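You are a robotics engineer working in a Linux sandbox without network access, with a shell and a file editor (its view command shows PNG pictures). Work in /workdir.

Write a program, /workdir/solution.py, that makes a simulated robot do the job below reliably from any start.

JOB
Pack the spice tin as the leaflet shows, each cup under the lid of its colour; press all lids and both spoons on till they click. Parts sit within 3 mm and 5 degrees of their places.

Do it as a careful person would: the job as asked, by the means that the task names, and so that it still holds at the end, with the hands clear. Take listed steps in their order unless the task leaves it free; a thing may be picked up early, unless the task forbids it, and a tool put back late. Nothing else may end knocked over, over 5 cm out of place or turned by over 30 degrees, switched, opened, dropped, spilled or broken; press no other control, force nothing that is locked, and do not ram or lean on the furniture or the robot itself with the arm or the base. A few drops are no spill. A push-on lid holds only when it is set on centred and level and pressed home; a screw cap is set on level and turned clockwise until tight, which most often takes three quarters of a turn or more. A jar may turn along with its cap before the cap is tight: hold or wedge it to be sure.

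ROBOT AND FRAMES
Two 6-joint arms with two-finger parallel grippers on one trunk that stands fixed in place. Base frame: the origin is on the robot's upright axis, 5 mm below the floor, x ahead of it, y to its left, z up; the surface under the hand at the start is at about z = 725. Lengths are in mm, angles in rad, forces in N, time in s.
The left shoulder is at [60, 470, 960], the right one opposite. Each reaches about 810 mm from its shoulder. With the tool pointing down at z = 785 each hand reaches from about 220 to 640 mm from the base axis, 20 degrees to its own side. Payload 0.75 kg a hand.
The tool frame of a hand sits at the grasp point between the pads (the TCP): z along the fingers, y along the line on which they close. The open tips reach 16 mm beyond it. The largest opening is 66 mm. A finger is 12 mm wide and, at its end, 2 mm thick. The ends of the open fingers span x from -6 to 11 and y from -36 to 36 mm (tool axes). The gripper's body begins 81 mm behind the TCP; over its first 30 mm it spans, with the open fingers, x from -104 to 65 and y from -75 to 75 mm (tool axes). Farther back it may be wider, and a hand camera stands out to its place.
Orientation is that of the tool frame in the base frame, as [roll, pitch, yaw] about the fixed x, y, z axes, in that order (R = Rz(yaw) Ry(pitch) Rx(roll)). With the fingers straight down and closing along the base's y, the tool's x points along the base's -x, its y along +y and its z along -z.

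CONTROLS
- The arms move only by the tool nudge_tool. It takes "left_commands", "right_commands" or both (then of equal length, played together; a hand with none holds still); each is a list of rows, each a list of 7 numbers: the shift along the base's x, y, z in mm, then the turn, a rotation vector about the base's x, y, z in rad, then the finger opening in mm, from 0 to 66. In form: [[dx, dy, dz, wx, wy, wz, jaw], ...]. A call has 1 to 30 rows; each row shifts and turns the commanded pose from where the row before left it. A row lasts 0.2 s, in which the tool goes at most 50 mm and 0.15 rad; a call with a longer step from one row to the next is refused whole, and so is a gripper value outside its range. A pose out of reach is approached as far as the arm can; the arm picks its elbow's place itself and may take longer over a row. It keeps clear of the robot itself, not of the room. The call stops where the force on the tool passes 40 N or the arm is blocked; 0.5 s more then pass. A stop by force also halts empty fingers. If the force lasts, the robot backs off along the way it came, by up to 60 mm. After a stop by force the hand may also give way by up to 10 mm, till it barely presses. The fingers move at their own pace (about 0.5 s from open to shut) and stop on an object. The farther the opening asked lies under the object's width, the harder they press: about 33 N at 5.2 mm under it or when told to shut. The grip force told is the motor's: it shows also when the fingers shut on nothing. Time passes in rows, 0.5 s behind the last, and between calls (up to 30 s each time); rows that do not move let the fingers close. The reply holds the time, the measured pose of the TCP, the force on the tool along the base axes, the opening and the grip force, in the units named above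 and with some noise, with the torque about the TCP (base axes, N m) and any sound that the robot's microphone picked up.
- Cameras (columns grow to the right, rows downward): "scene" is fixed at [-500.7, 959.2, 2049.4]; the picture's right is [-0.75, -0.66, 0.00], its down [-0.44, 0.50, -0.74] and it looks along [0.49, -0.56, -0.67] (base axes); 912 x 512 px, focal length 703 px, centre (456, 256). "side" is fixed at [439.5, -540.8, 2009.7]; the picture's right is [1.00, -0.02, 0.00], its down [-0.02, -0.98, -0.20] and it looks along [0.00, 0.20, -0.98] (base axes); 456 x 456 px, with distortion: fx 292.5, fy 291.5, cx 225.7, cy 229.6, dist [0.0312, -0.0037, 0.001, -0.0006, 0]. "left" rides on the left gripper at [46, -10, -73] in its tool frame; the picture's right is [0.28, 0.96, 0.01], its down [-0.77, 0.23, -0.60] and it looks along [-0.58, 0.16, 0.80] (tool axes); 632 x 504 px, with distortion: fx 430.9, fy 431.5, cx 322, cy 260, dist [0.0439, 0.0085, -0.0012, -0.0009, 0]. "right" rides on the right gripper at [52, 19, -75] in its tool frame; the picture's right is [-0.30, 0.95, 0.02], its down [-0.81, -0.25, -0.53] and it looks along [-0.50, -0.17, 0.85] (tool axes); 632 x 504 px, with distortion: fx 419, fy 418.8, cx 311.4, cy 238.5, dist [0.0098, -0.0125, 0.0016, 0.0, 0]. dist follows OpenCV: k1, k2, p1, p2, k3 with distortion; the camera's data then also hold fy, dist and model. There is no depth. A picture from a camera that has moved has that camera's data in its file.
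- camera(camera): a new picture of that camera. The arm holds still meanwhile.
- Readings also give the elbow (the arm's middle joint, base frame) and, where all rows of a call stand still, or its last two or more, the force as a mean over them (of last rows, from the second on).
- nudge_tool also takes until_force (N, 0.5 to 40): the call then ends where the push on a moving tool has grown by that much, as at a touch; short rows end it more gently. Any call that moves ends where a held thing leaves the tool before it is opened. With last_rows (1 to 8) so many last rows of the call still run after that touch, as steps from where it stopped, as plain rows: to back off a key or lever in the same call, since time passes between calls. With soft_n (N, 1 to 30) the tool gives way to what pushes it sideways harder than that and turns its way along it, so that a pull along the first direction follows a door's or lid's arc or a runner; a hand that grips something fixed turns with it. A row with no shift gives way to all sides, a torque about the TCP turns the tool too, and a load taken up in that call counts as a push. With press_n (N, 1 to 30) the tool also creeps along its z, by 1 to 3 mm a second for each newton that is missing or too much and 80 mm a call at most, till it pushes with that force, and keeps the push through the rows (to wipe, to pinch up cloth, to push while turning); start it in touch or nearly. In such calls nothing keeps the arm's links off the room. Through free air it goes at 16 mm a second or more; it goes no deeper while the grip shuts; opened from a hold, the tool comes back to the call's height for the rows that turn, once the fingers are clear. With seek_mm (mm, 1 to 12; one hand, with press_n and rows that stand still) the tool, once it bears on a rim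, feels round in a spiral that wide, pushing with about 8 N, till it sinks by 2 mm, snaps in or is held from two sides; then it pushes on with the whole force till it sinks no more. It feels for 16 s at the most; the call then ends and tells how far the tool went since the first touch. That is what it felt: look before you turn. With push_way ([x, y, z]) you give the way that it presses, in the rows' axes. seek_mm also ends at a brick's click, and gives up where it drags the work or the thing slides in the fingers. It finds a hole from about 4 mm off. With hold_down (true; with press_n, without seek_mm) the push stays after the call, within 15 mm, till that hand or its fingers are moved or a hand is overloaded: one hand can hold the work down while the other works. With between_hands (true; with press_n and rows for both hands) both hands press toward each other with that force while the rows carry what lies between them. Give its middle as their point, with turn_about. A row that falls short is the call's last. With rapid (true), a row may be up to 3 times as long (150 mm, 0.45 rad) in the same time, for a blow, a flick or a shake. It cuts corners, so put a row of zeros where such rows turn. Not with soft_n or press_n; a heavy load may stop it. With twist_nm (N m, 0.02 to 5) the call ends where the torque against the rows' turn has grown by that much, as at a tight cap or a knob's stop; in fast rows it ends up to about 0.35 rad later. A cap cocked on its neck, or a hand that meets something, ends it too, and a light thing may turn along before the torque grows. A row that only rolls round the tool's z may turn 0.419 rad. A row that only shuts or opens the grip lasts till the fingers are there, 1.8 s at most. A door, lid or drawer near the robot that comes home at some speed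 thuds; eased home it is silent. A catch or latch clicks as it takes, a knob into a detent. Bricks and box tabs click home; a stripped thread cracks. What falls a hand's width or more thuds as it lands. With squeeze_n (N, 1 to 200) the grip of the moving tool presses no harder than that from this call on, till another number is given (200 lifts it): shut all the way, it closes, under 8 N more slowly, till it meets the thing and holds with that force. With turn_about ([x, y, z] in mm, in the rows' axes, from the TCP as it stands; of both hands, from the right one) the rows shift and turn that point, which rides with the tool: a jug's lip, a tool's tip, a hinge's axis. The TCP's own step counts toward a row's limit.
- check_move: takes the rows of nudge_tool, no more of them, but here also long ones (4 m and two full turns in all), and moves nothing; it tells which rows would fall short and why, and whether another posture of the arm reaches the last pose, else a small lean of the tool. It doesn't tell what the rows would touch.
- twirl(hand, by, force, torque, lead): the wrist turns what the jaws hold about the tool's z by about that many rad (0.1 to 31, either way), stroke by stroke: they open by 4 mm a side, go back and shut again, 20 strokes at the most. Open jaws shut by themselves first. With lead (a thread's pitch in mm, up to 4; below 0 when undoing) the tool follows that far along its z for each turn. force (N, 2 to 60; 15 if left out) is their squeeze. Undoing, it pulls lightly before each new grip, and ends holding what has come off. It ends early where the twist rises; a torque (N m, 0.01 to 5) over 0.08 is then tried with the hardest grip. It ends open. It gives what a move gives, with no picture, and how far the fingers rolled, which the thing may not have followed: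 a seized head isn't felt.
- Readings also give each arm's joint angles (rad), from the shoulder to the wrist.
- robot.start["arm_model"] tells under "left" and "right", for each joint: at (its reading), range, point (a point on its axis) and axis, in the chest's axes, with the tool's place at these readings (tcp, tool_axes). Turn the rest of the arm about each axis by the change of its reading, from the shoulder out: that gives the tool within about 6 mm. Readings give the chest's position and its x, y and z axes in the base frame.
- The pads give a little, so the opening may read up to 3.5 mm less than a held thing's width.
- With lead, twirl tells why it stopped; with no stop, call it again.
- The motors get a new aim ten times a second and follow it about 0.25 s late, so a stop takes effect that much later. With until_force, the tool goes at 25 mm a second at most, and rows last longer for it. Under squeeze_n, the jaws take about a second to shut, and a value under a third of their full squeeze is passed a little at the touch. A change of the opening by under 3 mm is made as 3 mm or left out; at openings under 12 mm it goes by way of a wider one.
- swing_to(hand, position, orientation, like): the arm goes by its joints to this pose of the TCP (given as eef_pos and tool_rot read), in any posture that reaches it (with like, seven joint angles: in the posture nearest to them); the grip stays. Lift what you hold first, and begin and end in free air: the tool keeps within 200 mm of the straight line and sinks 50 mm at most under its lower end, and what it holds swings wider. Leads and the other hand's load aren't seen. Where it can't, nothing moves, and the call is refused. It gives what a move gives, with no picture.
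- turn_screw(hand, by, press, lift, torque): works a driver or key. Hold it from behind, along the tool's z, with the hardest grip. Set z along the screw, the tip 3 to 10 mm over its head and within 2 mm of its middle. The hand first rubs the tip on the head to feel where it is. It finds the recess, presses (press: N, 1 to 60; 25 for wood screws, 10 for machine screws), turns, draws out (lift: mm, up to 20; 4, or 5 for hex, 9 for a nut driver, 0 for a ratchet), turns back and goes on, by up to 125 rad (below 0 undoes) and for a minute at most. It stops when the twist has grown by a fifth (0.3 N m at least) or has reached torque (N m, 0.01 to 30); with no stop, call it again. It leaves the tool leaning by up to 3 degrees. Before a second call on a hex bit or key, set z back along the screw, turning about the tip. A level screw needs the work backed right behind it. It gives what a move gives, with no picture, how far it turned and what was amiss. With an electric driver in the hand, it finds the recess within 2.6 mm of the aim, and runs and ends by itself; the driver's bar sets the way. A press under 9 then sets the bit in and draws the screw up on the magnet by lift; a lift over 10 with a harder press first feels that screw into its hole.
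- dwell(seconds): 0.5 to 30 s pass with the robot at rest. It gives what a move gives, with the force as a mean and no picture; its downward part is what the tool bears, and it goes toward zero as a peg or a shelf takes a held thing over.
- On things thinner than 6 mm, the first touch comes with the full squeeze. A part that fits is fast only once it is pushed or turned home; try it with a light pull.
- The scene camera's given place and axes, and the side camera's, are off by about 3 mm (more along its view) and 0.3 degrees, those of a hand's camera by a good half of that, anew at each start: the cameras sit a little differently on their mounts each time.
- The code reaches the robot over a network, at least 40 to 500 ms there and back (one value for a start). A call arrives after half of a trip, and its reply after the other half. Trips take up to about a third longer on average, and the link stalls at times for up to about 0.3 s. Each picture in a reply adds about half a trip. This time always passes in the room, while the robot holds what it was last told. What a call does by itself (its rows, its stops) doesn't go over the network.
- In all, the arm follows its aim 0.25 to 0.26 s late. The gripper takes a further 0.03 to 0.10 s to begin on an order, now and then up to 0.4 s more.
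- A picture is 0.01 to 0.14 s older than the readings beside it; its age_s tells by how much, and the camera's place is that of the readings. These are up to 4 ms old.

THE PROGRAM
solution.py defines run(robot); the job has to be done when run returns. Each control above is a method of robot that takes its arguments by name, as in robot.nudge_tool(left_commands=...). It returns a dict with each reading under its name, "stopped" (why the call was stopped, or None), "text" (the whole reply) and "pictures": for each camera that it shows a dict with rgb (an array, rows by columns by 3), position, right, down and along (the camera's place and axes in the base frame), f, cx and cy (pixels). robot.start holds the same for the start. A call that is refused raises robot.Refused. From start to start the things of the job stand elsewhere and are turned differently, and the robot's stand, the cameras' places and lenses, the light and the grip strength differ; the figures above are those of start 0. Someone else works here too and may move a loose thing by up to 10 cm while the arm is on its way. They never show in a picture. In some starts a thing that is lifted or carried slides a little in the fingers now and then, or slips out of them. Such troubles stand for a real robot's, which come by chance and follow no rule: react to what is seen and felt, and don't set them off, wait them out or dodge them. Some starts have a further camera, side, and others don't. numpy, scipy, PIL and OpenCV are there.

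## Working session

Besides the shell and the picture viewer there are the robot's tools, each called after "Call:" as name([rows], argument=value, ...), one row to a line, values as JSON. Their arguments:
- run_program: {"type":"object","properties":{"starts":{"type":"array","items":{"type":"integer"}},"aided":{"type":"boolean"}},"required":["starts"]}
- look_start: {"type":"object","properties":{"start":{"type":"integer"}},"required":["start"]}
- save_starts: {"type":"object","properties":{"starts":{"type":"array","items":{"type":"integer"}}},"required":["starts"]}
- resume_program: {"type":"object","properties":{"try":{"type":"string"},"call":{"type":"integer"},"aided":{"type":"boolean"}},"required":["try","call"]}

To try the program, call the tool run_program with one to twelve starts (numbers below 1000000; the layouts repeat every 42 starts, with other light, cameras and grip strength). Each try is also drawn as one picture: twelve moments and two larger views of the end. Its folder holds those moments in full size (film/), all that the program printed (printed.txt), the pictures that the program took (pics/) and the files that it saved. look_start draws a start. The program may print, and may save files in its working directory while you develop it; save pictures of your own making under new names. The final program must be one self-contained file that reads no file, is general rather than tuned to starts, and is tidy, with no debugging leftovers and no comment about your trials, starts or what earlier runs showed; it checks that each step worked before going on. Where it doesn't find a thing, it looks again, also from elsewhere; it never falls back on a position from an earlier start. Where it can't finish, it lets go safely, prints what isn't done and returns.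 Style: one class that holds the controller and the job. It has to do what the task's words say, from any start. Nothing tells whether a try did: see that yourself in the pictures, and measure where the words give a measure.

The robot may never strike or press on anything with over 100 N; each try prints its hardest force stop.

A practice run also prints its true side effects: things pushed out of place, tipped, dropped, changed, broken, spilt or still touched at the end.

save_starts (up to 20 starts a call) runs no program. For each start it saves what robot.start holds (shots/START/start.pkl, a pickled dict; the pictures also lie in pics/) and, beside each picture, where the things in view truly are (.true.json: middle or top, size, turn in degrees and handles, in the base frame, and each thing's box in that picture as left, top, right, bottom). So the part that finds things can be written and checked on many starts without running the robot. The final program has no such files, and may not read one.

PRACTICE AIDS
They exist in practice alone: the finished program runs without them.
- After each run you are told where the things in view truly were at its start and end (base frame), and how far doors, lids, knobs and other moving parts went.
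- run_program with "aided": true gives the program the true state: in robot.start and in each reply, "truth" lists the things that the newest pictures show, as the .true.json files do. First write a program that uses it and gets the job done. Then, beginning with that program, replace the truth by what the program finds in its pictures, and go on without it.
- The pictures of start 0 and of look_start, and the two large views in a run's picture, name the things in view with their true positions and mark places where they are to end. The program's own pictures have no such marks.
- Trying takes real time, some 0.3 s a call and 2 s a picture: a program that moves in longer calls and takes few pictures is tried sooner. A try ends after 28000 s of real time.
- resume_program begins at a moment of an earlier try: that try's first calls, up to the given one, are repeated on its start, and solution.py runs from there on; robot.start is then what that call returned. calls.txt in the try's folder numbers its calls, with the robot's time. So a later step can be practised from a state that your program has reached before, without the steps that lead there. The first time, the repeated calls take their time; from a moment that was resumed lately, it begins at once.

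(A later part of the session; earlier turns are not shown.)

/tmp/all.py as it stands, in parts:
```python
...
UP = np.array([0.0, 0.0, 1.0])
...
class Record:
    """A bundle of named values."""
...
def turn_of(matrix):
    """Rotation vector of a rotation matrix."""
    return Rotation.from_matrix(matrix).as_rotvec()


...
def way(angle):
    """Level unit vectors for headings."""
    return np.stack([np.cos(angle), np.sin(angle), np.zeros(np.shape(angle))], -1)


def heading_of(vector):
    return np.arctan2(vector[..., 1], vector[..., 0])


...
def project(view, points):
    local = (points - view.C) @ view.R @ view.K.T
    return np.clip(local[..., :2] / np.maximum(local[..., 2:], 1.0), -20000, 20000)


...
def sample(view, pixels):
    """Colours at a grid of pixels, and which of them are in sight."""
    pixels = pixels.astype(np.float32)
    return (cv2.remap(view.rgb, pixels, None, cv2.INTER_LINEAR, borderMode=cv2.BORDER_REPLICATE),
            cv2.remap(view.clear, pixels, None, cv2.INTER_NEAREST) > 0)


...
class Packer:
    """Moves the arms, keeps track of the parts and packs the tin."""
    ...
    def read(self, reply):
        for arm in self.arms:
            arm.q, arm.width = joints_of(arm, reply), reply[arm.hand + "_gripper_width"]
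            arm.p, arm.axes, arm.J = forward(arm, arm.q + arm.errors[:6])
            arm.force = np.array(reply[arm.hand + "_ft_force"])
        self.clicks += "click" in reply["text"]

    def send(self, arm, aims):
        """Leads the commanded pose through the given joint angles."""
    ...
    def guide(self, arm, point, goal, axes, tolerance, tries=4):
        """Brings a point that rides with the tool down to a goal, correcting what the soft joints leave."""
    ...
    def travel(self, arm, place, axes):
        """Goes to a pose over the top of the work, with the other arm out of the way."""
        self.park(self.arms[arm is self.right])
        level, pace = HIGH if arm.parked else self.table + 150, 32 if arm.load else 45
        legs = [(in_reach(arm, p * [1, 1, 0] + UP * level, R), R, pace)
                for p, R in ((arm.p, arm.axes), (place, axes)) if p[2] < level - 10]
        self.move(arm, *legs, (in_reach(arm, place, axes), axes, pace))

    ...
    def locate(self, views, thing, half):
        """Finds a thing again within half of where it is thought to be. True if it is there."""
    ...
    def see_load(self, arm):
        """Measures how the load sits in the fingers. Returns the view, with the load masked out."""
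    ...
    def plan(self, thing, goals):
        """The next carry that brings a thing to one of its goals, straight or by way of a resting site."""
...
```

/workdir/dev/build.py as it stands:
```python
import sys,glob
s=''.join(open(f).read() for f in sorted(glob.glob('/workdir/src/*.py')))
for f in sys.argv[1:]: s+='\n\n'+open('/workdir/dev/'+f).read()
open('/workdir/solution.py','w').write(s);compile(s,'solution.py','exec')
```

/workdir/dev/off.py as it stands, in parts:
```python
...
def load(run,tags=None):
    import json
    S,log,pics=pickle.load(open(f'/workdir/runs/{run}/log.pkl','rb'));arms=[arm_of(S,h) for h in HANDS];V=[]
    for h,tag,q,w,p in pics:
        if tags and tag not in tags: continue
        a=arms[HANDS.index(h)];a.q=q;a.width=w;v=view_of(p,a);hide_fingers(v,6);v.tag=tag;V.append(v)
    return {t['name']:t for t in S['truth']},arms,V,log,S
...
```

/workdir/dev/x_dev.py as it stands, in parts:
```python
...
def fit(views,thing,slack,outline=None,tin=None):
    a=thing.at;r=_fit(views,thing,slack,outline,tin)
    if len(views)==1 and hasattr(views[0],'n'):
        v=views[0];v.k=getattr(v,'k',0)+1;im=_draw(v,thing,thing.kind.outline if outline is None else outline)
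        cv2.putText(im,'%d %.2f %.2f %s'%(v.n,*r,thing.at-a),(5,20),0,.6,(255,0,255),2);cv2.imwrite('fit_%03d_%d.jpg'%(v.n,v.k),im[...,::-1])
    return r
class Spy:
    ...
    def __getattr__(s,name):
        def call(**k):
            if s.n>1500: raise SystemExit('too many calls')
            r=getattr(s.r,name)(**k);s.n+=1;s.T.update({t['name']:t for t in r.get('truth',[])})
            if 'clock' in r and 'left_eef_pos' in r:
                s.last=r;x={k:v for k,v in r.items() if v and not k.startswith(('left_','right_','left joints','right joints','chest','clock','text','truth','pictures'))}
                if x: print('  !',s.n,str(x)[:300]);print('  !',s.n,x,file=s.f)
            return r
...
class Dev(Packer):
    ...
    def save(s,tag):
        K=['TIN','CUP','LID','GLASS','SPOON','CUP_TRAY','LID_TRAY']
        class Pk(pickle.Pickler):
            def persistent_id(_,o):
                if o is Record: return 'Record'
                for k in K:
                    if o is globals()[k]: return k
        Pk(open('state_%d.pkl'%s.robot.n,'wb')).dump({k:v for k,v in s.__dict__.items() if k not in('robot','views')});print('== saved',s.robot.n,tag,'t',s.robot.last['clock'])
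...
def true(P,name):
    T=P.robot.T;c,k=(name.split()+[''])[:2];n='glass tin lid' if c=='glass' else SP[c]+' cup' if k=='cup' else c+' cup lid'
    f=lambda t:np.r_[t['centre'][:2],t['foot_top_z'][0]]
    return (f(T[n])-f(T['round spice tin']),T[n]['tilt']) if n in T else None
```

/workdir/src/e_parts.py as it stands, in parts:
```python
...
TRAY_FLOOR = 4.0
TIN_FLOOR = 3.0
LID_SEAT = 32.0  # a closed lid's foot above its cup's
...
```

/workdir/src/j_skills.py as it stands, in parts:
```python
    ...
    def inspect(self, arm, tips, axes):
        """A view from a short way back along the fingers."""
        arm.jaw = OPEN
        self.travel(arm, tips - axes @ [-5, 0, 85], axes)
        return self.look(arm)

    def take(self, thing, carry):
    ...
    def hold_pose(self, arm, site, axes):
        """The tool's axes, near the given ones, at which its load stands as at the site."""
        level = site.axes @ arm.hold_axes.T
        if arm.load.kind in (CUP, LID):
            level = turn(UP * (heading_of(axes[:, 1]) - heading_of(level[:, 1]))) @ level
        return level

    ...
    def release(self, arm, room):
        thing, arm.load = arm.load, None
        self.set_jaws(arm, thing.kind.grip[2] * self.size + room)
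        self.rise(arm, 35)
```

```bash
cd /workdir && cat dev/off.py v/mont.py; ls runs/016_start35 runs/016_start35/film | head -120; cat runs/016_start35/printed.txt | cut -c1-220; ls start0/pics; ls -d runs/*
```

```text
import sys,pickle,glob,time,copy;sys.path.insert(0,'/workdir/dev')
import numpy as np
np.set_printoptions(precision=2,suppress=True,linewidth=200)
from plot import *
_s=''.join(open(f).read() for f in sorted(glob.glob('/workdir/src/*.py')));open('/tmp/all.py','w').write(_s);exec(compile(_s,'/tmp/all.py','exec'))
def load6(st):
    L=pickle.load(open(f'/workdir/runs/006_start{st}/log.pkl','rb'));S=L[0][2]
    arms={h:arm_of(S,h) for h in HANDS};V=[]
    errs,pts=pickle.load(open(f'/workdir/v/cal{st}.pkl','rb'))
    for h,e in zip(HANDS,errs):
        a=arms[h];a.errors=e.copy();a.errors[6:9]+=a.eye-turn(e[9:])@a.eye
    T={}
    for i,e in enumerate(L[1:]):
        n,k,r=e[:3]
        if n=='camera':
            h=k['camera']
            if h not in arms or (st==0 and i<52): continue
            v=view_of(r['pictures'][h],arms[h]);hide_fingers(v,3);T.update({t['name']:t for t in r.get('truth',[])});v.call=i+1;V.append(v)
        elif 'left_eef_pos' in r:
            for h,a in arms.items(): a.q=joints_of(a,r);a.width=r[h+'_gripper_width']
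    return T,arms,V
def draw(v,things,k=1,outline=None):
    im=cv2.resize((v.rgb*(0.6+0.4*v.clear[...,None])).clip(0,255).astype(np.uint8),None,fx=k,fy=k,interpolation=cv2.INTER_CUBIC)
    for t in things:
        o=t.kind.outline if outline is None else outline
        P=t.at+t.size*o[:,:3]@t.axes.T
        f=(np.cross(o[:,3:6]@t.axes.T,t.axes[:,2])*(v.C-P)).sum(1)>0
        for u in project(v,P-np.outer(f*o[:,6]*t.size,t.axes[:,2])): cv2.circle(im,tuple((((u+.5)*k-.5)*8).round().astype(int)),7,(0,255,255),-1,cv2.LINE_AA,3)
    return im
def crop(v,t,n=380,outline=None):
    u=project(v,t.at+UP*t.kind.height/2);r=1.3*t.kind.radius*v.K[0,0]/((t.at-v.C)@v.R[:,2]);k=n/2/r
    w=copy.copy(v);M=np.array([[k,0,n/2-k*u[0]],[0,k,n/2-k*u[1]],[0,0,1]]);w.K=M@v.K
    w.rgb=cv2.warpAffine(v.rgb,M[:2],(n,n),flags=cv2.INTER_CUBIC);w.clear=cv2.warpAffine(v.clear,M[:2],(n,n))
    return draw(w,[t],outline=outline)
def load(run,tags=None):
    import json
    S,log,pics=pickle.load(open(f'/workdir/runs/{run}/log.pkl','rb'));arms=[arm_of(S,h) for h in HANDS];V=[]
    for h,tag,q,w,p in pics:
        if tags and tag not in tags: continue
        a=arms[HANDS.index(h)];a.q=q;a.width=w;v=view_of(p,a);hide_fingers(v,6);v.tag=tag;V.append(v)
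    return {t['name']:t for t in S['truth']},arms,V,log,S
def load14(st):
    T,arms,V,log,S=load(f'014_start{st}');E,SL,pts=pickle.load(open(f'/workdir/v/c14_{st}.pkl','rb'))
    for a,e in zip(arms,E): a.errors=e
    for v,s in zip(V,SL): v.slop=s;pose_view(v)
    return T,arms,V,pts,S
def near(V,c,n=10,r=20): return sorted([v for v in V if sample(v,project(v,(c+r*way(np.arange(12)))[None]))[1].mean()>.8],key=lambda v:norm(v.C-c))[:n]
def foot(t): return np.r_[t['centre'][:2],t['foot_top_z'][0]]
import sys
from PIL import Image, ImageDraw
# usage: mont.py out cols scale files...
out,cols,sc=sys.argv[1],int(sys.argv[2]),float(sys.argv[3])
ims=[Image.open(f).convert('RGB') for f in sys.argv[4:]]
ims=[m.resize((int(m.width*sc),int(m.height*sc)),Image.LANCZOS) for m in ims]
w=max(m.width for m in ims);h=max(m.height for m in ims)
c=Image.new('RGB',(w*cols,h*((len(ims)+cols-1)//cols)))
for i,m in enumerate(ims):
    ImageDraw.Draw(m).text((3,3),sys.argv[4+i].split('/')[-1],fill=(0,255,255))
    c.paste(m,(w*(i%cols),h*(i//cols)))
c.save(out)
runs/016_start35:
calls.txt
film
film.png
fit_068_1.jpg
fit_075_1.jpg
fit_075_2.jpg
fit_087_1.jpg
fit_087_2.jpg
fit_089_1.jpg
fit_096_1.jpg
fit_096_2.jpg
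fit_110_1.jpg
fit_110_2.jpg
fit_112_1.jpg
fit_119_1.jpg
fit_119_2.jpg
fit_132_1.jpg
fit_132_2.jpg
fit_134_1.jpg
fit_145_1.jpg
fit_145_2.jpg
fit_161_1.jpg
fit_161_2.jpg
fit_163_1.jpg
fit_171_1.jpg
fit_171_2.jpg
fit_185_1.jpg
fit_185_2.jpg
fit_187_1.jpg
fit_198_1.jpg
fit_198_2.jpg
fit_210_1.jpg
fit_210_2.jpg
fit_212_1.jpg
fit_223_1.jpg
fit_223_2.jpg
fit_242_1.jpg
fit_242_2.jpg
pics
printed.txt
solution.py
state_110.pkl
state_132.pkl
state_161.pkl
state_185.pkl
state_210.pkl
state_242.pkl
state_66.pkl
state_87.pkl
trace.txt
view_068.pkl
view_075.pkl
view_087.pkl
view_089.pkl
view_096.pkl
view_110.pkl
view_112.pkl
view_119.pkl
view_132.pkl
view_134.pkl
view_145.pkl
view_161.pkl
view_163.pkl
view_171.pkl
view_185.pkl
view_187.pkl
view_198.pkl
view_210.pkl
view_212.pkl
view_223.pkl
view_242.pkl

runs/016_start35/film:
00_0s.png
01_21s.png
02_38s.png
03_91s.png
04_110s.png
05_133s.png
06_196s.png
07_231s.png
08_271s.png
09_336s.png
10_394s.png
11_446s.png
  ! 1 {"right joints allow a turn about the tool's z of": [2.967, -2.967]}
  ! 3 {"left joints allow a turn about the tool's z of": [2.967, -2.967]}
  ! 5 {"right joints allow a turn about the tool's z of": [2.269, -3.665]}
  ! 7 {"right joints allow a turn about the tool's z of": [3.491, -2.443]}
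  ! 9 {"right joints allow a turn about the tool's z of": [1.92, -4.014]}
  ! 11 {"right joints allow a turn about the tool's z of": [3.84, -2.269]}
  ! 13 {"right joints allow a turn about the tool's z of": [2.443, -3.665]}
  ! 15 {"right joints allow a turn about the tool's z of": [3.491, -2.443]}
  ! 17 {"right joints allow a turn about the tool's z of": [2.443, -3.491]}
  ! 19 {"right joints allow a turn about the tool's z of": [2.967, -2.967]}
  ! 20 {"left joints allow a turn about the tool's z of": [3.665, -2.269]}
  ! 22 {"left joints allow a turn about the tool's z of": [2.443, -3.491]}
  ! 24 {"left joints allow a turn about the tool's z of": [4.014, -1.92]}
  ! 26 {"left joints allow a turn about the tool's z of": [2.094, -3.84]}
  ! 28 {"left joints allow a turn about the tool's z of": [3.665, -2.443]}
  ! 30 {"left joints allow a turn about the tool's z of": [2.443, -3.491]}
  ! 32 {"left joints allow a turn about the tool's z of": [3.491, -2.443]}
  ! 34 {"left joints allow a turn about the tool's z of": [2.269, -3.84]}
  ! 36 {"left joints allow a turn about the tool's z of": [3.665, -2.443]}
  ! 38 {"left joints allow a turn about the tool's z of": [2.094, -4.014]}
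  ! 40 {"left joints allow a turn about the tool's z of": [4.363, -1.745]}
  ! 42 {"left joints allow a turn about the tool's z of": [1.92, -4.189]}
  ! 44 {"left joints allow a turn about the tool's z of": [3.142, -2.967]}
  ! 46 {"left joints allow a turn about the tool's z of": [3.665, -2.443]}
  ! 48 {"left joints allow a turn about the tool's z of": [2.269, -3.665]}
  ! 50 {"left joints allow a turn about the tool's z of": [2.967, -2.967]}
  ! 51 {"right joints allow a turn about the tool's z of": [3.665, -2.443]}
  ! 53 {"right joints allow a turn about the tool's z of": [2.269, -3.84]}
  ! 55 {"right joints allow a turn about the tool's z of": [4.014, -2.094]}
  ! 57 {"right joints allow a turn about the tool's z of": [1.745, -4.189]}
  ! 59 {"right joints allow a turn about the tool's z of": [4.014, -1.92]}
  ! 61 {"right joints allow a turn about the tool's z of": [2.967, -3.142]}
  ! 63 {"right joints allow a turn about the tool's z of": [2.443, -3.491]}
  ! 65 {"right joints allow a turn about the tool's z of": [3.665, -2.269]}
size 0.9779851981064562 table 725.0739987175381 208.11606812477112
== saved 66 survey t 151.0
white cup 0.0 right 0.0 [ 0.  0. -1.] [ 0.  0. -1.] True
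  ! 67 {"right joints allow a turn about the tool's z of": [2.967, -2.967]}
  ! 69 {"right joints allow a turn about the tool's z of": [2.967, -2.967]}
  ! 70 {"right joints allow a turn about the tool's z of": [2.967, -2.967]}
  ! 71 {"right joints allow a turn about the tool's z of": [2.967, -2.967]}
  ! 72 {"right joints allow a turn about the tool's z of": [2.967, -2.967]}
  ! 73 {"right joints allow a turn about the tool's z of": [2.967, -2.967]}
   width 51.0
  ! 74 {"right joints allow a turn about the tool's z of": [3.142, -2.967]}
   tin [-0.4 -0.8  0.1] 0.97 0.41
   hold [-0.  0. -0.] [ 5.   1.2 -0. ]
  ! 76 {"right joints allow a turn about the tool's z of": [3.142, -2.967]}
  ! 77 {"right joints allow a turn about the tool's z of": [3.142, -2.967]}
  ! 78 {"right joints allow a turn about the tool's z of": [3.142, -2.967]}
  ! 79 {"right joints allow a turn about the tool's z of": [3.142, -2.967]}
  ! 80 {"right joints allow a turn about the tool's z of": [3.142, -2.967]}
  ! 81 {"right joints allow a turn about the tool's z of": [3.142, -2.967]}
  ! 82 {"right joints allow a turn about the tool's z of": [3.142, -2.967]}
  ! 83 {"right joints allow a turn about the tool's z of": [3.142, -2.967]}
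   [ 0.5  1.3 -0.4] [0.  0.2 0.4] [ 0.1  0.7 -0.5] [ 0.2  0.3 -1.5] [1.8 2.5 5. ] [-1.2 -4.3 11.8]
  ! 84 {"right joints allow a turn about the tool's z of": [3.142, -2.967]}
  ! 85 {"right joints allow a turn about the tool's z of": [3.142, -2.967]}
  ! 86 {"right joints allow a turn about the tool's z of": [3.142, -2.967]}
   seen True [1.3 2.5 1. ] true [2.  3.  1.1] 0
   tin [-0.2 -0.5  0.1] 0.83 0.54
== saved 87 white cup t 211.9
yellow cup 0.1 right 0.0 [-0.1 -0.  -1. ] [-0.  -0.1 -1. ] True
  ! 88 {"right joints allow a turn about the tool's z of": [2.967, -2.967]}
  ! 90 {"right joints allow a turn about the tool's z of": [2.967, -2.967]}
  ! 91 {"right joints allow a turn about the tool's z of": [2.967, -2.967]}
  ! 92 {"right joints allow a turn about the tool's z of": [2.967, -2.967]}
  ! 93 {"right joints allow a turn about the tool's z of": [2.967, -2.967]}
  ! 94 {"right joints allow a turn about the tool's z of": [2.967, -2.967]}
   width 51.0
  ! 95 {"right joints allow a turn about the tool's z of": [3.142, -2.967]}
   tin [ 0.4 -0.1  0.2] 0.74 0.68
   hold [-0.1  0.2 -0.1] [-1.9  3.3 -0.1]
  ! 97 {"right joints allow a turn about the tool's z of": [3.142, -2.967]}
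  ! 98 {"right joints allow a turn about the tool's z of": [3.142, -2.967]}
  ! 99 {"right joints allow a turn about the tool's z of": [3.142, -2.967]}
  ! 100 {"right joints allow a turn about the tool's z of": [3.142, -2.967]}
  ! 101 {"right joints allow a turn about the tool's z of": [3.142, -2.967]}
  ! 102 {"right joints allow a turn about the tool's z of": [3.142, -2.967]}
  ! 103 {"right joints allow a turn about the tool's z of": [3.142, -2.967]}
  ! 104 {"right joints allow a turn about the tool's z of": [3.142, -2.967]}
  ! 105 {"right joints allow a turn about the tool's z of": [3.142, -2.967]}
  ! 106 {"right joints allow a turn about the tool's z of": [3.142, -2.967]}
   [-0.3  1.2 -0.4] [ 0.2  0.6 -0.6] [-0.6 -0.1 -2.5] [ 0.5 -0.  -0.1] [0.4 1.6 5.3] [ 2.3  0.8 12.4]
  ! 107 {"right joints allow a turn about the tool's z of": [3.142, -2.967]}
  ! 108 {"right joints allow a turn about the tool's z of": [3.142, -2.967]}
  ! 109 {"right joints allow a turn about the tool's z of": [3.142, -2.967]}
   seen True [0.7 1.4 1. ] true [1.1 2.6 1.1] 0
   tin [-0.6 -1.2  0.1] 0.72 0.73
== saved 110 yellow cup t 245.3
black cup 2.5 right -2.0 [-0.3 -0.1 -1. ] [ 0.2 -0.2 -1. ] True
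  ! 111 {"right joints allow a turn about the tool's z of": [2.967, -2.967]}
  ! 113 {"right joints allow a turn about the tool's z of": [2.967, -2.967]}
  ! 114 {"right joints allow a turn about the tool's z of": [2.967, -2.967]}
  ! 115 {"right joints allow a turn about the tool's z of": [2.967, -2.967]}
  ! 116 {"right joints allow a turn about the tool's z of": [2.967, -2.967]}
  ! 117 {"right joints allow a turn about the tool's z of": [2.967, -2.967]}
   width 51.0
  ! 118 {"right joints allow a turn about the tool's z of": [4.189, -1.92]}
   tin [-1.5 -1.1  0.1] 0.8 0.63
   hold [ 0.1  0.2 -0.3] [-2.5  1.9 -0.8]
  ! 120 {"right joints allow a turn about the tool's z of": [4.189, -1.92]}
  ! 121 {"right joints allow a turn about the tool's z of": [4.189, -1.92]}
  ! 122 {"right joints allow a turn about the tool's z of": [4.189, -1.92]}
  ! 123 {"right joints allow a turn about the tool's z of": [4.189, -1.92]}
  ! 124 {"right joints allow a turn about the tool's z of": [4.014, -1.92]}
  ! 125 {"right joints allow a turn about the tool's z of": [4.014, -1.92]}
  ! 126 {"right joints allow a turn about the tool's z of": [4.189, -1.92]}
  ! 127 {"right joints allow a turn about the tool's z of": [4.014, -1.92]}
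  ! 128 {"right joints allow a turn about the tool's z of": [4.014, -1.92]}
   [ 1.7  0.8 -0.5] [-0.  -0.4 -1.2] [ 0.1 -0.9 -1. ] [-0.3  0.   0.1] [0.9 1.5 5.2] [-10.6 -13.3  10.4]
  ! 129 {"right joints allow a turn about the tool's z of": [4.014, -1.92]}
  ! 130 {"right joints allow a turn about the tool's z of": [4.189, -1.92]}
  ! 131 {"right joints allow a turn about the tool's z of": [4.189, -1.92]}
   seen True [1.  1.5 0.8] true [0.9 2.2 1.1] 0
   tin [-1.4 -1.4  0.1] 0.83 0.72
== saved 132 black cup t 279.8
red cup 3.1 right 0.0 [ 0.2  0.1 -1. ] [ 0.2  0.  -1. ] True
  ! 133 {"right joints allow a turn about the tool's z of": [2.967, -3.142]}
  ! 135 {"right joints allow a turn about the tool's z of": [2.967, -3.142]}
  ! 136 {"right joints allow a turn about the tool's z of": [2.967, -3.142]}
  ! 137 {"right joints allow a turn about the tool's z of": [2.967, -3.142]}
  ! 138 {"right joints allow a turn about the tool's z of": [2.967, -3.142]}
  ! 139 {"right joints allow a turn about the tool's z of": [2.967, -3.142]}
  ! 140 {"right joints allow a turn about the tool's z of": [2.967, -3.142]}
  ! 141 {"right joints allow a turn about the tool's z of": [2.967, -3.142]}
  ! 142 {"right joints allow a turn about the tool's z of": [2.967, -3.142]}
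  ! 143 {"right joints allow a turn about the tool's z of": [2.967, -3.142]}
   width 51.0
  ! 144 {"right joints allow a turn about the tool's z of": [2.094, -3.84]}
   tin [-1.  -1.7  0.1] 1.0 0.25
   hold [-0.1  0.1 -0.2] [ 1.7 -3.7 -0.4]
  ! 146 {"right joints allow a turn about the tool's z of": [2.094, -3.84]}
  ! 147 {"right joints allow a turn about the tool's z of": [2.094, -3.84]}
  ! 148 {"right joints allow a turn about the tool's z of": [2.094, -3.84]}
  ! 149 {"right joints allow a turn about the tool's z of": [2.094, -3.84]}
  ! 150 {"right joints allow a turn about the tool's z of": [2.094, -3.84]}
  ! 151 {"right joints allow a turn about the tool's z of": [2.094, -3.84]}
  ! 152 {"right joints allow a turn about the tool's z of": [2.094, -3.84]}
  ! 153 {"right joints allow a turn about the tool's z of": [2.094, -3.84]}
  ! 154 {"right joints allow a turn about the tool's z of": [2.094, -3.84]}
  ! 155 {"right joints allow a turn about the tool's z of": [2.094, -3.84]}
  ! 156 {"right joints allow a turn about the tool's z of": [2.094, -3.84]}
  ! 157 {"right joints allow a turn about the tool's z of": [2.094, -3.84]}
   [-0.9  0.4 -0.2] [ 0.2  0.5 -1. ] [-0.3 -0.5 -2.2] [-0.5 -0.4 -1.3] [1.8 2.8 5.3] [-14.3 -16.4  10.6]
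  ! 158 {"right joints allow a turn about the tool's z of": [2.094, -3.84]}
  ! 159 {"right joints allow a turn about the tool's z of": [2.094, -3.84]}
  ! 160 {"right joints allow a turn about the tool's z of": [2.094, -3.84]}
   seen True [2.3 2.4 0.9] true [1.8 2.6 1.1] 0
   tin [ 0.6 -1.5  0.2] 0.97 0.44
== saved 161 red cup t 321.1
green cup 3.8 right 0.0 [ 0.1  0.2 -1. ] [ 0.1  0.2 -1. ] True
  ! 162 {"right joints allow a turn about the tool's z of": [4.014, -2.094]}
  ! 164 {"right joints allow a turn about the tool's z of": [4.014, -2.094]}
  ! 165 {"right joints allow a turn about the tool's z of": [4.014, -2.094]}
  ! 166 {"right joints allow a turn about the tool's z of": [4.014, -1.92]}
  ! 167 {"right joints allow a turn about the tool's z of": [4.014, -1.92]}
  ! 168 {"right joints allow a turn about the tool's z of": [4.014, -1.92]}
  ! 169 {"right joints allow a turn about the tool's z of": [3.84, -2.094]}
   width 51.0
  ! 170 {"right joints allow a turn about the tool's z of": [3.316, -2.618]}
   tin [ 0.3 -1.4  0.1] 1.0 0.26
   hold [ 1.   0.2 -0.1] [-1.1 -0.6  0.3]
  ! 172 {"right joints allow a turn about the tool's z of": [3.316, -2.618]}
  ! 173 {"right joints allow a turn about the tool's z of": [3.316, -2.618]}
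  ! 174 {"right joints allow a turn about the tool's z of": [3.316, -2.618]}
  ! 175 {"right joints allow a turn about the tool's z of": [3.316, -2.618]}
  ! 176 {"right joints allow a turn about the tool's z of": [3.316, -2.618]}
  ! 177 {"right joints allow a turn about the tool's z of": [3.316, -2.618]}
  ! 178 {"right joints allow a turn about the tool's z of": [3.316, -2.618]}
  ! 179 {"right joints allow a turn about the tool's z of": [3.316, -2.618]}
  ! 180 {"right joints allow a turn about the tool's z of": [3.316, -2.618]}
  ! 181 {"right joints allow a turn about the tool's z of": [3.316, -2.618]}
   [-1.5 -0.4 -3.5] [-0.5 -0.4 -1.4] [-0.5  0.8 -1.9] [ 0.6 -0.   0.4] [0.6 0.4 5.2] [-1.9 -4.1  9.5]
  ! 182 {"right joints allow a turn about the tool's z of": [3.316, -2.618]}
  ! 183 {"right joints allow a turn about the tool's z of": [3.316, -2.618]}
  ! 184 {"right joints allow a turn about the tool's z of": [3.316, -2.618]}
   seen True [0.7 0.8 0.9] true [-1.1 -0.6  1.1] 0
   tin [1.8 0.2 0.2] 0.85 0.45
== saved 185 green cup t 358.1
orange cup 2.9 right 0.0 [ 0.3  0.1 -1. ] [-0.2  0.2 -1. ] True
  ! 186 {"right joints allow a turn about the tool's z of": [2.094, -4.014]}
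  ! 188 {"right joints allow a turn about the tool's z of": [2.094, -4.014]}
  ! 189 {"right joints allow a turn about the tool's z of": [2.094, -4.014]}
  ! 190 {"right joints allow a turn about the tool's z of": [2.094, -4.014]}
  ! 191 {"right joints allow a turn about the tool's z of": [2.094, -4.014]}
  ! 192 {"right joints allow a turn about the tool's z of": [1.92, -4.014]}
  ! 193 {"right joints allow a turn about the tool's z of": [1.92, -4.014]}
  ! 194 {"right joints allow a turn about the tool's z of": [1.92, -4.014]}
  ! 195 {"right joints allow a turn about the tool's z of": [2.094, -3.84]}
   width 51.0
  ! 196 {"right joints allow a turn about the tool's z of": [4.538, -1.571]}
  ! 197 {"right joints allow a turn about the tool's z of": [4.538, -1.571]}
   tin [2.  0.2 0. ] 0.89 0.24
   hold [-0.6  0.4 -0.5] [-6.6 -1.4  2. ]
  ! 199 {"right joints allow a turn about the tool's z of": [4.538, -1.571]}
  ! 200 {"right joints allow a turn about the tool's z of": [4.538, -1.571]}
  ! 201 {"right joints allow a turn about the tool's z of": [4.538, -1.571]}
  ! 202 {"right joints allow a turn about the tool's z of": [4.538, -1.571]}
  ! 203 {"right joints allow a turn about the tool's z of": [4.538, -1.396]}
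  ! 204 {"right joints allow a turn about the tool's z of": [4.538, -1.396]}
  ! 205 {"right joints allow a turn about the tool's z of": [4.538, -1.396]}
  ! 206 {"right joints allow a turn about the tool's z of": [4.538, -1.396]}
   [-0.3  0.1 -2.7] [ 0.5  0.4 -2.2] [-0.8  0.6 -0.3] [-0.3 -0.  -0.2] [0.3 0.6 5.5] [-10.  -11.2  12.5]
  ! 207 {"right joints allow a turn about the tool's z of": [4.538, -1.396]}
  ! 208 {"right joints allow a turn about the tool's z of": [4.538, -1.396]}
  ! 209 {"right joints allow a turn about the tool's z of": [4.538, -1.396]}
   seen True [0.  0.7 1. ] true [-0.9 -0.2  1.1] 0
   tin [1.6 1.2 0.2] 0.89 0.43
== saved 210 orange cup t 398.1
brown cup 17.5 right 2.0 [ 0.  0. -1.] [-0.1  0.  -1. ] True
  ! 211 {"right joints allow a turn about the tool's z of": [3.142, -2.967]}
  ! 213 {"right joints allow a turn about the tool's z of": [3.142, -2.967]}
  ! 214 {"right joints allow a turn about the tool's z of": [3.142, -2.967]}
  ! 215 {"right joints allow a turn about the tool's z of": [3.142, -2.967]}
  ! 216 {"right joints allow a turn about the tool's z of": [3.142, -2.967]}
  ! 217 {"right joints allow a turn about the tool's z of": [3.142, -2.967]}
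  ! 218 {"right joints allow a turn about the tool's z of": [3.142, -2.967]}
  ! 219 {"right joints allow a turn about the tool's z of": [3.142, -2.967]}
  ! 220 {"right joints allow a turn about the tool's z of": [3.142, -2.967]}
  ! 221 {"right joints allow a turn about the tool's z of": [3.142, -2.967]}
   width 51.0
  ! 222 {"right joints allow a turn about the tool's z of": [4.887, -1.047]}
   tin [ 1.9  1.6 -0. ] 0.9 0.24
   hold [-1.3  0.1 -0.2] [ 1.5  4.2 -0.1]
  ! 224 {"right joints allow a turn about the tool's z of": [4.887, -1.047]}
  ! 225 {"right joints allow a turn about the tool's z of": [4.887, -1.047]}
  ! 226 {"right joints allow a turn about the tool's z of": [4.887, -1.047]}
  ! 227 {"right joints allow a turn about the tool's z of": [4.887, -1.047]}
  ! 228 {"right joints allow a turn about the tool's z of": [4.887, -1.047]}
  ! 229 {"right joints allow a turn about the tool's z of": [4.887, -1.047]}
  ! 230 {"right joints allow a turn about the tool's z of": [4.887, -1.047]}
  ! 231 {"right joints allow a turn about the tool's z of": [4.887, -1.047]}
  ! 232 {"right joints allow a turn about the tool's z of": [4.887, -1.047]}
  ! 233 {"right joints allow a turn about the tool's z of": [4.887, -1.047]}
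  ! 234 {"right joints allow a turn about the tool's z of": [4.887, -1.047]}
  ! 235 {"right joints allow a turn about the tool's z of": [4.887, -1.047]}
  ! 236 {"right joints allow a turn about the tool's z of": [4.887, -1.047]}
  ! 237 {"right joints allow a turn about the tool's z of": [4.887, -1.047]}
  ! 238 {"right joints allow a turn about the tool's z of": [4.887, -1.047]}
   [-1.5  0.4  0.3] [-0.8  2.4 -2.9] [-0.9 -0.6 -2.8] [ 0.5 -0.4 -1.4] [1.2 0.9 5.4] [ 2.8  2.  11.8]
  ! 239 {"right joints allow a turn about the tool's z of": [4.887, -1.047]}
  ! 240 {"right joints allow a turn about the tool's z of": [4.887, -1.047]}
  ! 241 {"right joints allow a turn about the tool's z of": [5.061, -1.047]}
   seen True [0.1 0.4 1. ] true [ 1.2 -0.6  1.1] 0
   tin [-0.6  1.6  0.2] 0.95 0.43
== saved 242 brown cup t 445.6
000_left.json
000_left.png
000_right.json
000_right.png
000_scene.json
000_scene.png
000_side.json
000_side.png
runs/003_start4
runs/004_start0
runs/005_start0
runs/006_start0
runs/006_start12
runs/006_start5
runs/007_start0
runs/009_start0
runs/010_start0
runs/011_start0
runs/012_start0
runs/012_start12
runs/012_start9
runs/013_start0
runs/014_start11
runs/014_start2
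runs/014_start24
runs/014_start27
runs/014_start30
runs/014_start9
runs/015_start11
runs/016_start35
```

View /workdir/start0/pics/000_scene.png

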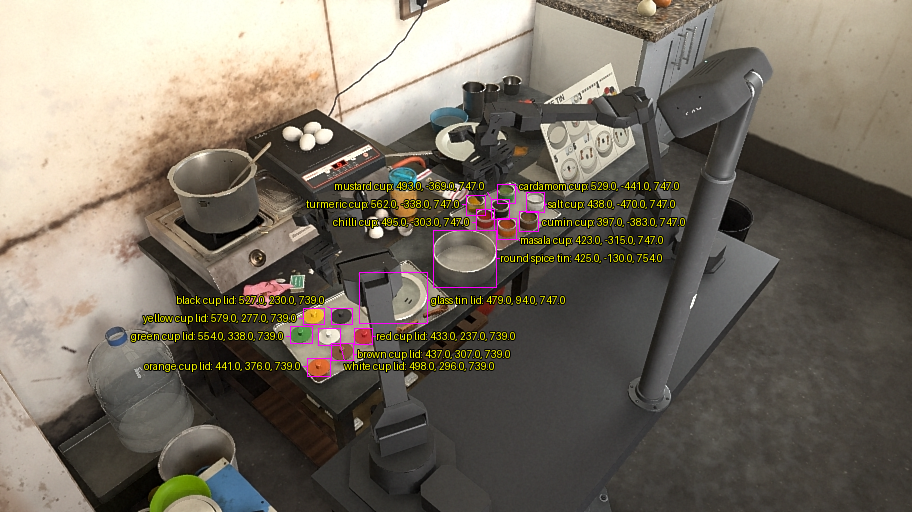

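```bash
cd /workdir && python v/mont.py v/a.png 3 0.8 runs/016_start35/fit_{075_2,110_2,132_2,185_2,210_2,242_2}.jpg; grep -n "joints allow" dev/x_dev.py | head -2; sed -n 1,5p runs/016_start35/calls.txt | cut -c1-200
```

```text
1 2.9 s nudge_tool
2 3.7 s swing_to
3 5.5 s nudge_tool
4 6.3 s swing_to
5 9.3 s nudge_tool
```

View /workdir/v/a.png

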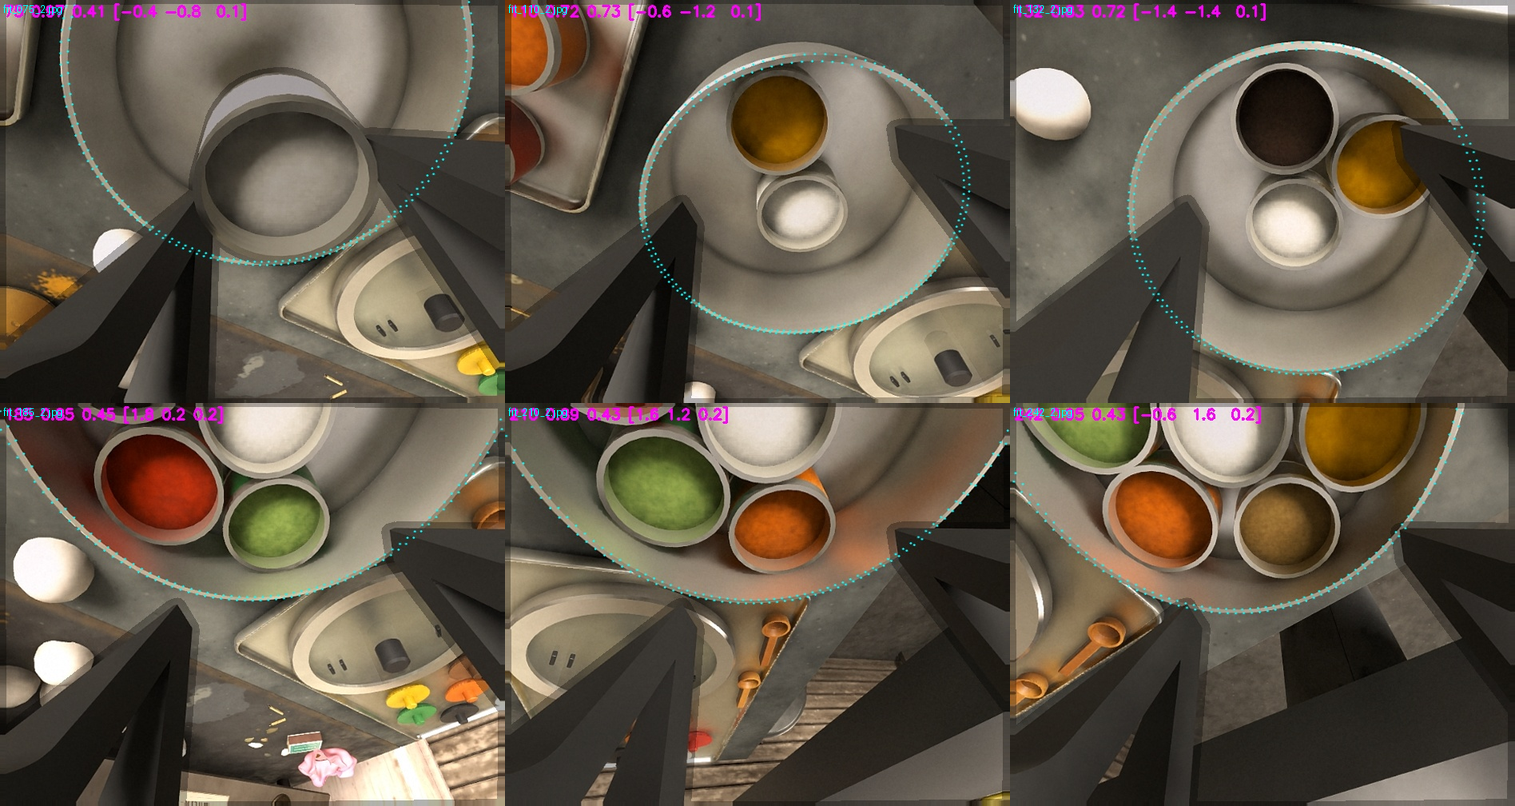

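```bash
cd /workdir && cat >> dev/off.py <<'E'
def state(run,n):
    class Un(pickle.Unpickler):
        def persistent_load(_,k): return globals()[k]
    P=Packer.__new__(Packer);P.__dict__.update(Un(open('/workdir/runs/%s/state_%d.pkl'%(run,n),'rb')).load());return P
def view(run,n):
    v=Record(**pickle.load(open('/workdir/runs/%s/view_%03d.pkl'%(run,n),'rb')));v.rgb=v.rgb.astype(np.float32);return v
def truth(st): 
    import json
    T={}
    for f in glob.glob(f'/workdir/shots/{st}/pics/*.true.json'):
        j=json.load(open(f));T.update({t['name']:t for t in (j if isinstance(j,list) else j['things'])})
    return T
def polar(v,c,r0,r1,step=.1,n=360):
    rr=np.arange(r0,r1,step);P=c+rr[:,None,None]*way(np.arange(n)*2*np.pi/n)[None];col,s=sample(v,project(v,P));return rr,col,s
E
cat > /tmp/t.py <<'E'
exec(open('/workdir/dev/off.py').read())
T=truth(35);print(T['round spice tin'],T['salt cup'],T['glass tin lid'],T['red cup lid'],sep='\n')
P=state('016_start35',66);print(P.tin.at,P.size)
ims=[]
for n in (75,87,96,110,119,132,161,185,210,242):
    v=view('016_start35',n);rr,col,s=polar(v,P.tin.at+UP*58*P.size,76,92,.1,720);im=(col*s[...,None]).astype(np.uint8)
    for r in (80,84,88): im[int((r-76)*10),::4]=(0,255,255)
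    ims.append(im);print(n,v.C-P.tin.at)
cv2.imwrite('v/a.png',np.vstack([np.hstack(ims[i:i+2]) for i in range(0,10,2)])[...,::-1])
E
python /tmp/t.py
```

```text
{'name': 'round spice tin', 'centre': [346.0, -61.0, 754.0], 'size': [168.0, 168.0, 56.0], 'yaw': 167.0, 'tilt': 0, 'foot_top_z': [726.0, 782.0]}
{'name': 'salt cup', 'centre': [428.0, -335.0, 748.0], 'size': [52.0, 52.0, 35.0], 'yaw': 54.0, 'tilt': 0, 'foot_top_z': [731.0, 765.0]}
{'name': 'glass tin lid', 'centre': [388.0, 162.0, 747.0], 'size': [177.0, 177.0, 34.0], 'yaw': -13.0, 'tilt': 0, 'foot_top_z': [730.0, 765.0], 'box': [18, -7, 241, 93]}
{'name': 'red cup lid', 'centre': [299.0, 361.0, 739.0], 'size': [52.0, 52.0, 18.0], 'yaw': 74.0, 'tilt': 0, 'foot_top_z': [730.0, 749.0]}
[346.25 -58.65 725.07] 0.9779851981064562
75 [-30.41 -37.7  187.76]
87 [-34.49 -43.17 186.08]
96 [-58.64 -77.56 191.26]
110 [-60.3  -80.47 190.63]
119 [ 31.95 -69.98 197.84]
132 [ 22.52 -57.6  195.88]
161 [-35.58 -11.96 167.64]
185 [ -5.59 -35.87 169.84]
210 [ 34.06 -29.22 162.81]
242 [  8.46 -13.9  184.34]
```

View /workdir/v/a.png

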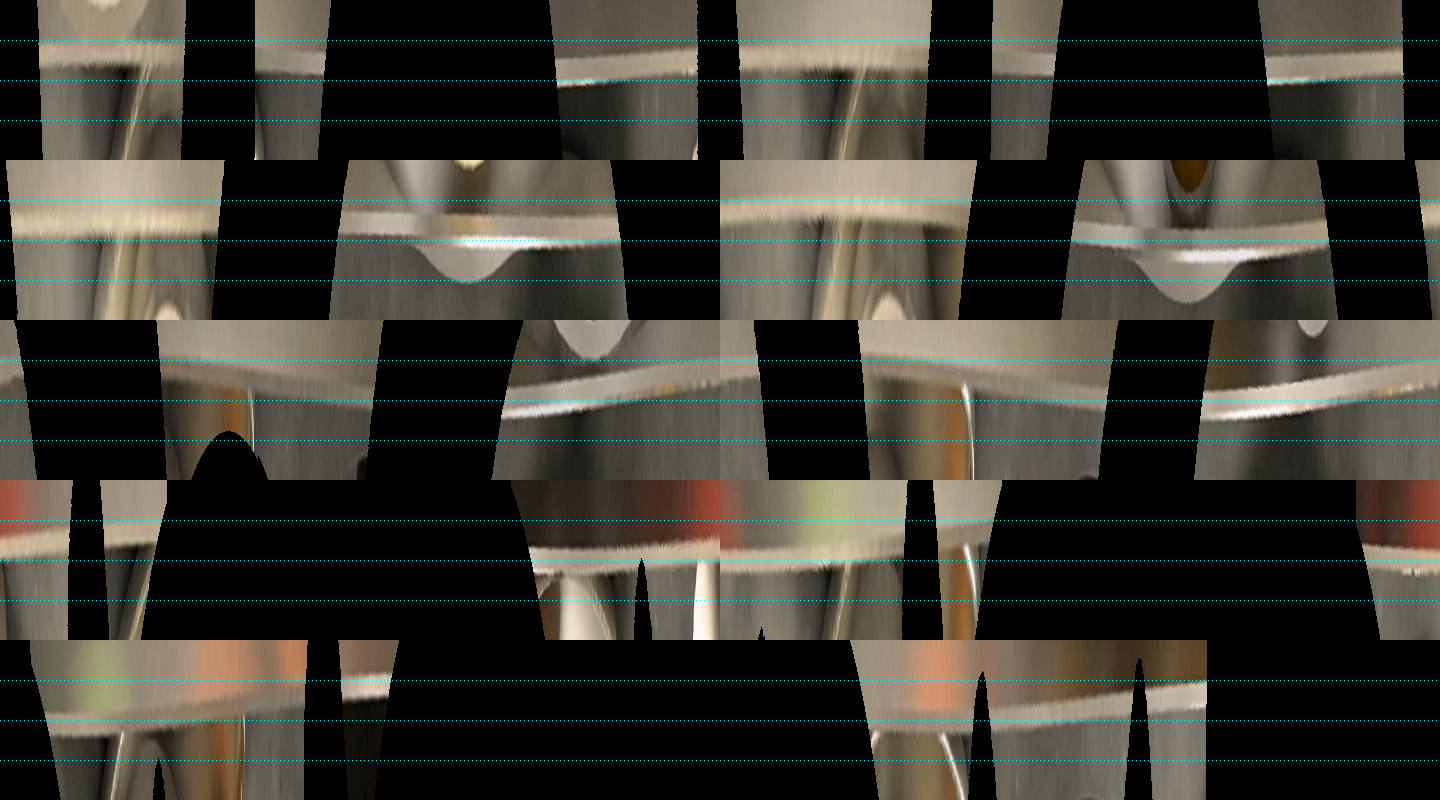

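```bash
cd /workdir && cat > /tmp/t.py <<'E'
exec(open('/workdir/dev/off.py').read())
print(list(truth(35)))
for st in list(range(0,24))+[42,47,66]:
    T=truth(st);print(st,[(T[n]['yaw'],T[n]['size'][0],T[n]['size'][2]) if n in T else None for n in ('round spice tin','glass tin lid','salt cup','red cup lid')])
E
python /tmp/t.py; ls v | head -80
```

```text
['round spice tin', 'salt cup', 'turmeric cup', 'mustard cup', 'chilli cup', 'cardamom cup', 'masala cup', 'cumin cup', 'white cup lid', 'yellow cup lid', 'black cup lid', 'red cup lid', 'green cup lid', 'orange cup lid', 'brown cup lid', 'glass tin lid']
0 [(1.0, 173.0, 58.0), (-168.0, 182.0, 35.0), (-66.0, 54.0, 36.0), (148.0, 53.0, 19.0)]
1 [(-87.0, 182.0, 61.0), (90.0, 191.0, 37.0), (92.0, 56.0, 38.0), (32.0, 56.0, 20.0)]
2 [(-108.0, 161.0, 54.0), (122.0, 169.0, 33.0), (100.0, 50.0, 33.0), (-10.0, 50.0, 18.0)]
3 [(-97.0, 168.0, 56.0), (124.0, 176.0, 34.0), (-80.0, 52.0, 35.0), (15.0, 52.0, 18.0)]
4 [(-66.0, 167.0, 56.0), (147.0, 176.0, 34.0), (107.0, 52.0, 35.0), (71.0, 51.0, 18.0)]
5 [(-93.0, 161.0, 54.0), (58.0, 169.0, 33.0), (171.0, 50.0, 33.0), (1.0, 50.0, 18.0)]
6 [(4.0, 182.0, 61.0), (-91.0, 191.0, 37.0), (-84.0, 56.0, 38.0), (7.0, 56.0, 20.0)]
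7 [(-95.0, 182.0, 61.0), (-131.0, 192.0, 37.0), (109.0, 57.0, 38.0), (65.0, 56.0, 20.0)]
8 [(-86.0, 164.0, 55.0), (25.0, 172.0, 33.0), (-83.0, 51.0, 34.0), (10.0, 50.0, 18.0)]
9 [(-76.0, 168.0, 56.0), (92.0, 177.0, 34.0), (-131.0, 52.0, 35.0), (-45.0, 52.0, 18.0)]
10 [(-108.0, 162.0, 54.0), (-144.0, 170.0, 33.0), (173.0, 50.0, 34.0), (155.0, 50.0, 18.0)]
11 [(109.0, 180.0, 60.0), (-146.0, 189.0, 37.0), (110.0, 56.0, 37.0), (-145.0, 55.0, 20.0)]
12 [(-90.0, 182.0, 61.0), (-33.0, 191.0, 37.0), (-36.0, 56.0, 38.0), (-155.0, 56.0, 20.0)]
13 [(95.0, 174.0, 58.0), (-72.0, 183.0, 35.0), (109.0, 54.0, 36.0), (106.0, 54.0, 19.0)]
14 [(-112.0, 169.0, 56.0), (-36.0, 178.0, 34.0), (45.0, 52.0, 35.0), (173.0, 52.0, 18.0)]
15 [(-85.0, 181.0, 60.0), (-102.0, 190.0, 37.0), (-164.0, 56.0, 37.0), (138.0, 56.0, 20.0)]
16 [(173.0, 168.0, 56.0), (173.0, 177.0, 34.0), (79.0, 52.0, 35.0), (30.0, 52.0, 18.0)]
17 [(0.0, 169.0, 56.0), (73.0, 178.0, 34.0), (-12.0, 52.0, 35.0), (-147.0, 52.0, 18.0)]
18 [(-98.0, 180.0, 60.0), (-46.0, 190.0, 37.0), (-172.0, 56.0, 37.0), (-47.0, 56.0, 20.0)]
19 [(-82.0, 178.0, 59.0), (-161.0, 188.0, 36.0), (-81.0, 55.0, 37.0), (7.0, 55.0, 19.0)]
20 [(-109.0, 164.0, 55.0), (162.0, 173.0, 33.0), (-92.0, 51.0, 34.0), (-72.0, 51.0, 18.0)]
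21 [(-83.0, 163.0, 54.0), (111.0, 172.0, 33.0), (-171.0, 51.0, 34.0), (135.0, 50.0, 18.0)]
22 [(-101.0, 183.0, 61.0), (114.0, 192.0, 37.0), (-42.0, 57.0, 38.0), (21.0, 56.0, 20.0)]
23 [(-115.0, 164.0, 55.0), (145.0, 173.0, 33.0), (60.0, 51.0, 34.0), (138.0, 51.0, 18.0)]
42 [(1.0, 173.0, 58.0), (-168.0, 182.0, 35.0), (-66.0, 54.0, 36.0), (148.0, 53.0, 19.0)]
47 [(-93.0, 161.0, 54.0), (58.0, 169.0, 33.0), (171.0, 50.0, 33.0), (1.0, 50.0, 18.0)]
66 [(-75.0, 161.0, 54.0), (50.0, 169.0, 33.0), (172.0, 50.0, 33.0), (59.0, 50.0, 18.0)]
a.png
b.png
ba_006_start0.pkl
ba_006_start12.pkl
ba_006_start5.pkl
c14_11.pkl
c14_2.pkl
c14_24.pkl
c14_27.pkl
c14_30.pkl
c14_9.pkl
cal0.pkl
cal12.pkl
cal5.pkl
fing.pkl
leaf.py
mont.py
reach.py
t.py
```

```bash
cd /workdir && cat > /tmp/t.py <<'E'
exec(open('/workdir/dev/off.py').read())
for run,n,st in [('016_start35',66,35)]+[(f'014_start{s}',0,s) for s in (2,11,24,27)]:
    P=state(run,n);T=truth(st);print(st,T['round spice tin']['yaw'],[round(np.degrees(heading_of(t.axes[:,0])),1) for t in P.trays],[t.at for t in P.trays],P.tin.at)
E
python /tmp/t.py; cat v/leaf.py | head -30; ls runs/*/pics | grep -c png
```

```text
35 167.0 [np.float64(11.5), np.float64(3.4)] [array([ 383.65, -292.38,  721.48]), array([367.65, 267.62, 721.48])] [346.25 -58.65 725.07]
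2 -108.0 [np.float64(-2.9), np.float64(-21.8)] [array([ 375.37, -454.64,  715.79]), array([499.37,  93.36, 715.79])] [ 431.11 -208.07  716.51]
11 109.0 [np.float64(5.7), np.float64(8.0)] [array([ 417.99, -291.49,  725.8 ]), array([313.99, 276.51, 725.8 ])] [298.57 -57.08 724.69]
24 -75.0 [np.float64(-14.3), np.float64(-10.3)] [array([ 517.16, -302.45,  716.96]), array([585.16, 257.55, 716.96])] [580.03 -87.85 718.33]
27 -175.0 [np.float64(1.4), np.float64(10.3)] [array([ 587.57, -336.67,  713.09]), array([563.57, 247.33, 713.09])] [ 515.31 -105.91  713.84]
from PIL import Image
import pickle,json,numpy as np,cv2
tiles=[]
for i in range(40):
    d=pickle.load(open(f'/workdir/shots/{i}/start.pkl','rb'))
    t=json.load(open(f'/workdir/shots/{i}/pics/000_scene.true.json'))['things']
    t={x['name']:x for x in t}
    p=d['pictures'].get('side')
    print(i,p['position'],p['along'],p['f'],p['rgb'].shape,d['pictures']['scene']['f'],d['pictures']['scene']['rgb'].shape,d['left_eef_pos'],d['right_eef_pos'],d['right_tool_rot'],d['pictures']['left']['f'],d['pictures']['left']['rgb'].shape)
    tiles.append(cv2.resize(p['rgb'],(380,380)))
Image.fromarray(np.vstack([np.hstack(tiles[r*5:r*5+5]) for r in range(4)])).save('v/a.png')
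910
```

```bash
cd /workdir && sed -i "s/'left joints','right joints',/'left joints','right joints',/; s/if v and not k.startswith/if v and 'joints allow' not in k and not k.startswith/" dev/x_dev.py && grep -n "joints allow" dev/x_dev.py | cut -c1-120
sed -i 's/^TIN_FLOOR = 3.0/TIN_FLOOR = 4.0/' src/e_parts.py
cat > dev/x_lid.py <<'E'
KP=1e3*np.array([43,265,106,10,37,10.4])
def run(robot):
    P=Dev(Spy(robot));P.load('016_start35',242)
    for i in (0,1,2):
        c,l=P.cups[i],P.lids[i]
        site=Record(at=c.at+P.size*UP*LID_SEAT,axes=np.eye(3),packed=True)
        carry=P.plan(l,[site]);a=carry.arm;print(l.name,round(carry.cost,1),a.hand,carry.take[:,2],carry.leave[:,2],carry.site is site)
        P.take(l,carry);h=a.hold,a.hold_axes;print('   width',a.width)
        over=np.r_[site.at[:2],P.tin.at[2]+78]
        P.travel(a,over-carry.leave@a.hold,carry.leave);v=P.see_load(a);R=P.hold_pose(a,site,carry.leave)
        print('   hold',a.hold-h[0],turn_of(a.hold_axes@h[1].T)*1e3)
        b=c.at;print('   cup',fit([v],c,[1.5,1.5,.3,0,0,0,0],tin=P.tin),c.at-b);site.at=c.at+P.size*UP*LID_SEAT
        print('  ',P.guide(a,a.hold,site.at+UP*20,R,1),P.guide(a,a.hold,site.at+UP*12,R,.7),P.guide(a,a.hold,site.at+UP*7,R,.5,6))
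        P.save('over '+l.name)
        print('  ',P.guide(a,a.hold,site.at+UP*2,R,.7,1),a.force)
        a0=a.aim;J=a.J[2]
        for f in (3,6,9,12,15,18,21,24,27,30):
            n=P.clicks;P.send(a,[a0-J*f/KP]*2);print('   f',f,a.p+a.axes@a.hold-site.at,turn_of(a.axes@R.T)*1e3,a.force,a.width,P.clicks)
            if P.clicks>n: print(P.robot.last['text'][:1500]);break
        P.send(a,[a0]*2);print('   back',a.p+a.axes@a.hold-site.at,a.force)
        P.release(a,16);l.at=site.at;l.packed=True
        v=P.inspect(a,site.at+UP*10,carry.leave);print('   seen',P.locate([v],l,8),l.at-site.at,'true',true(P,l.name),true(P,c.name))
        P.save(l.name)
E
python dev/build.py x_dev.py x_lid.py
```

```text
22:                s.last=r;x={k:v for k,v in r.items() if v and 'joints allow' not in k and not k.startswith(('left_','
```

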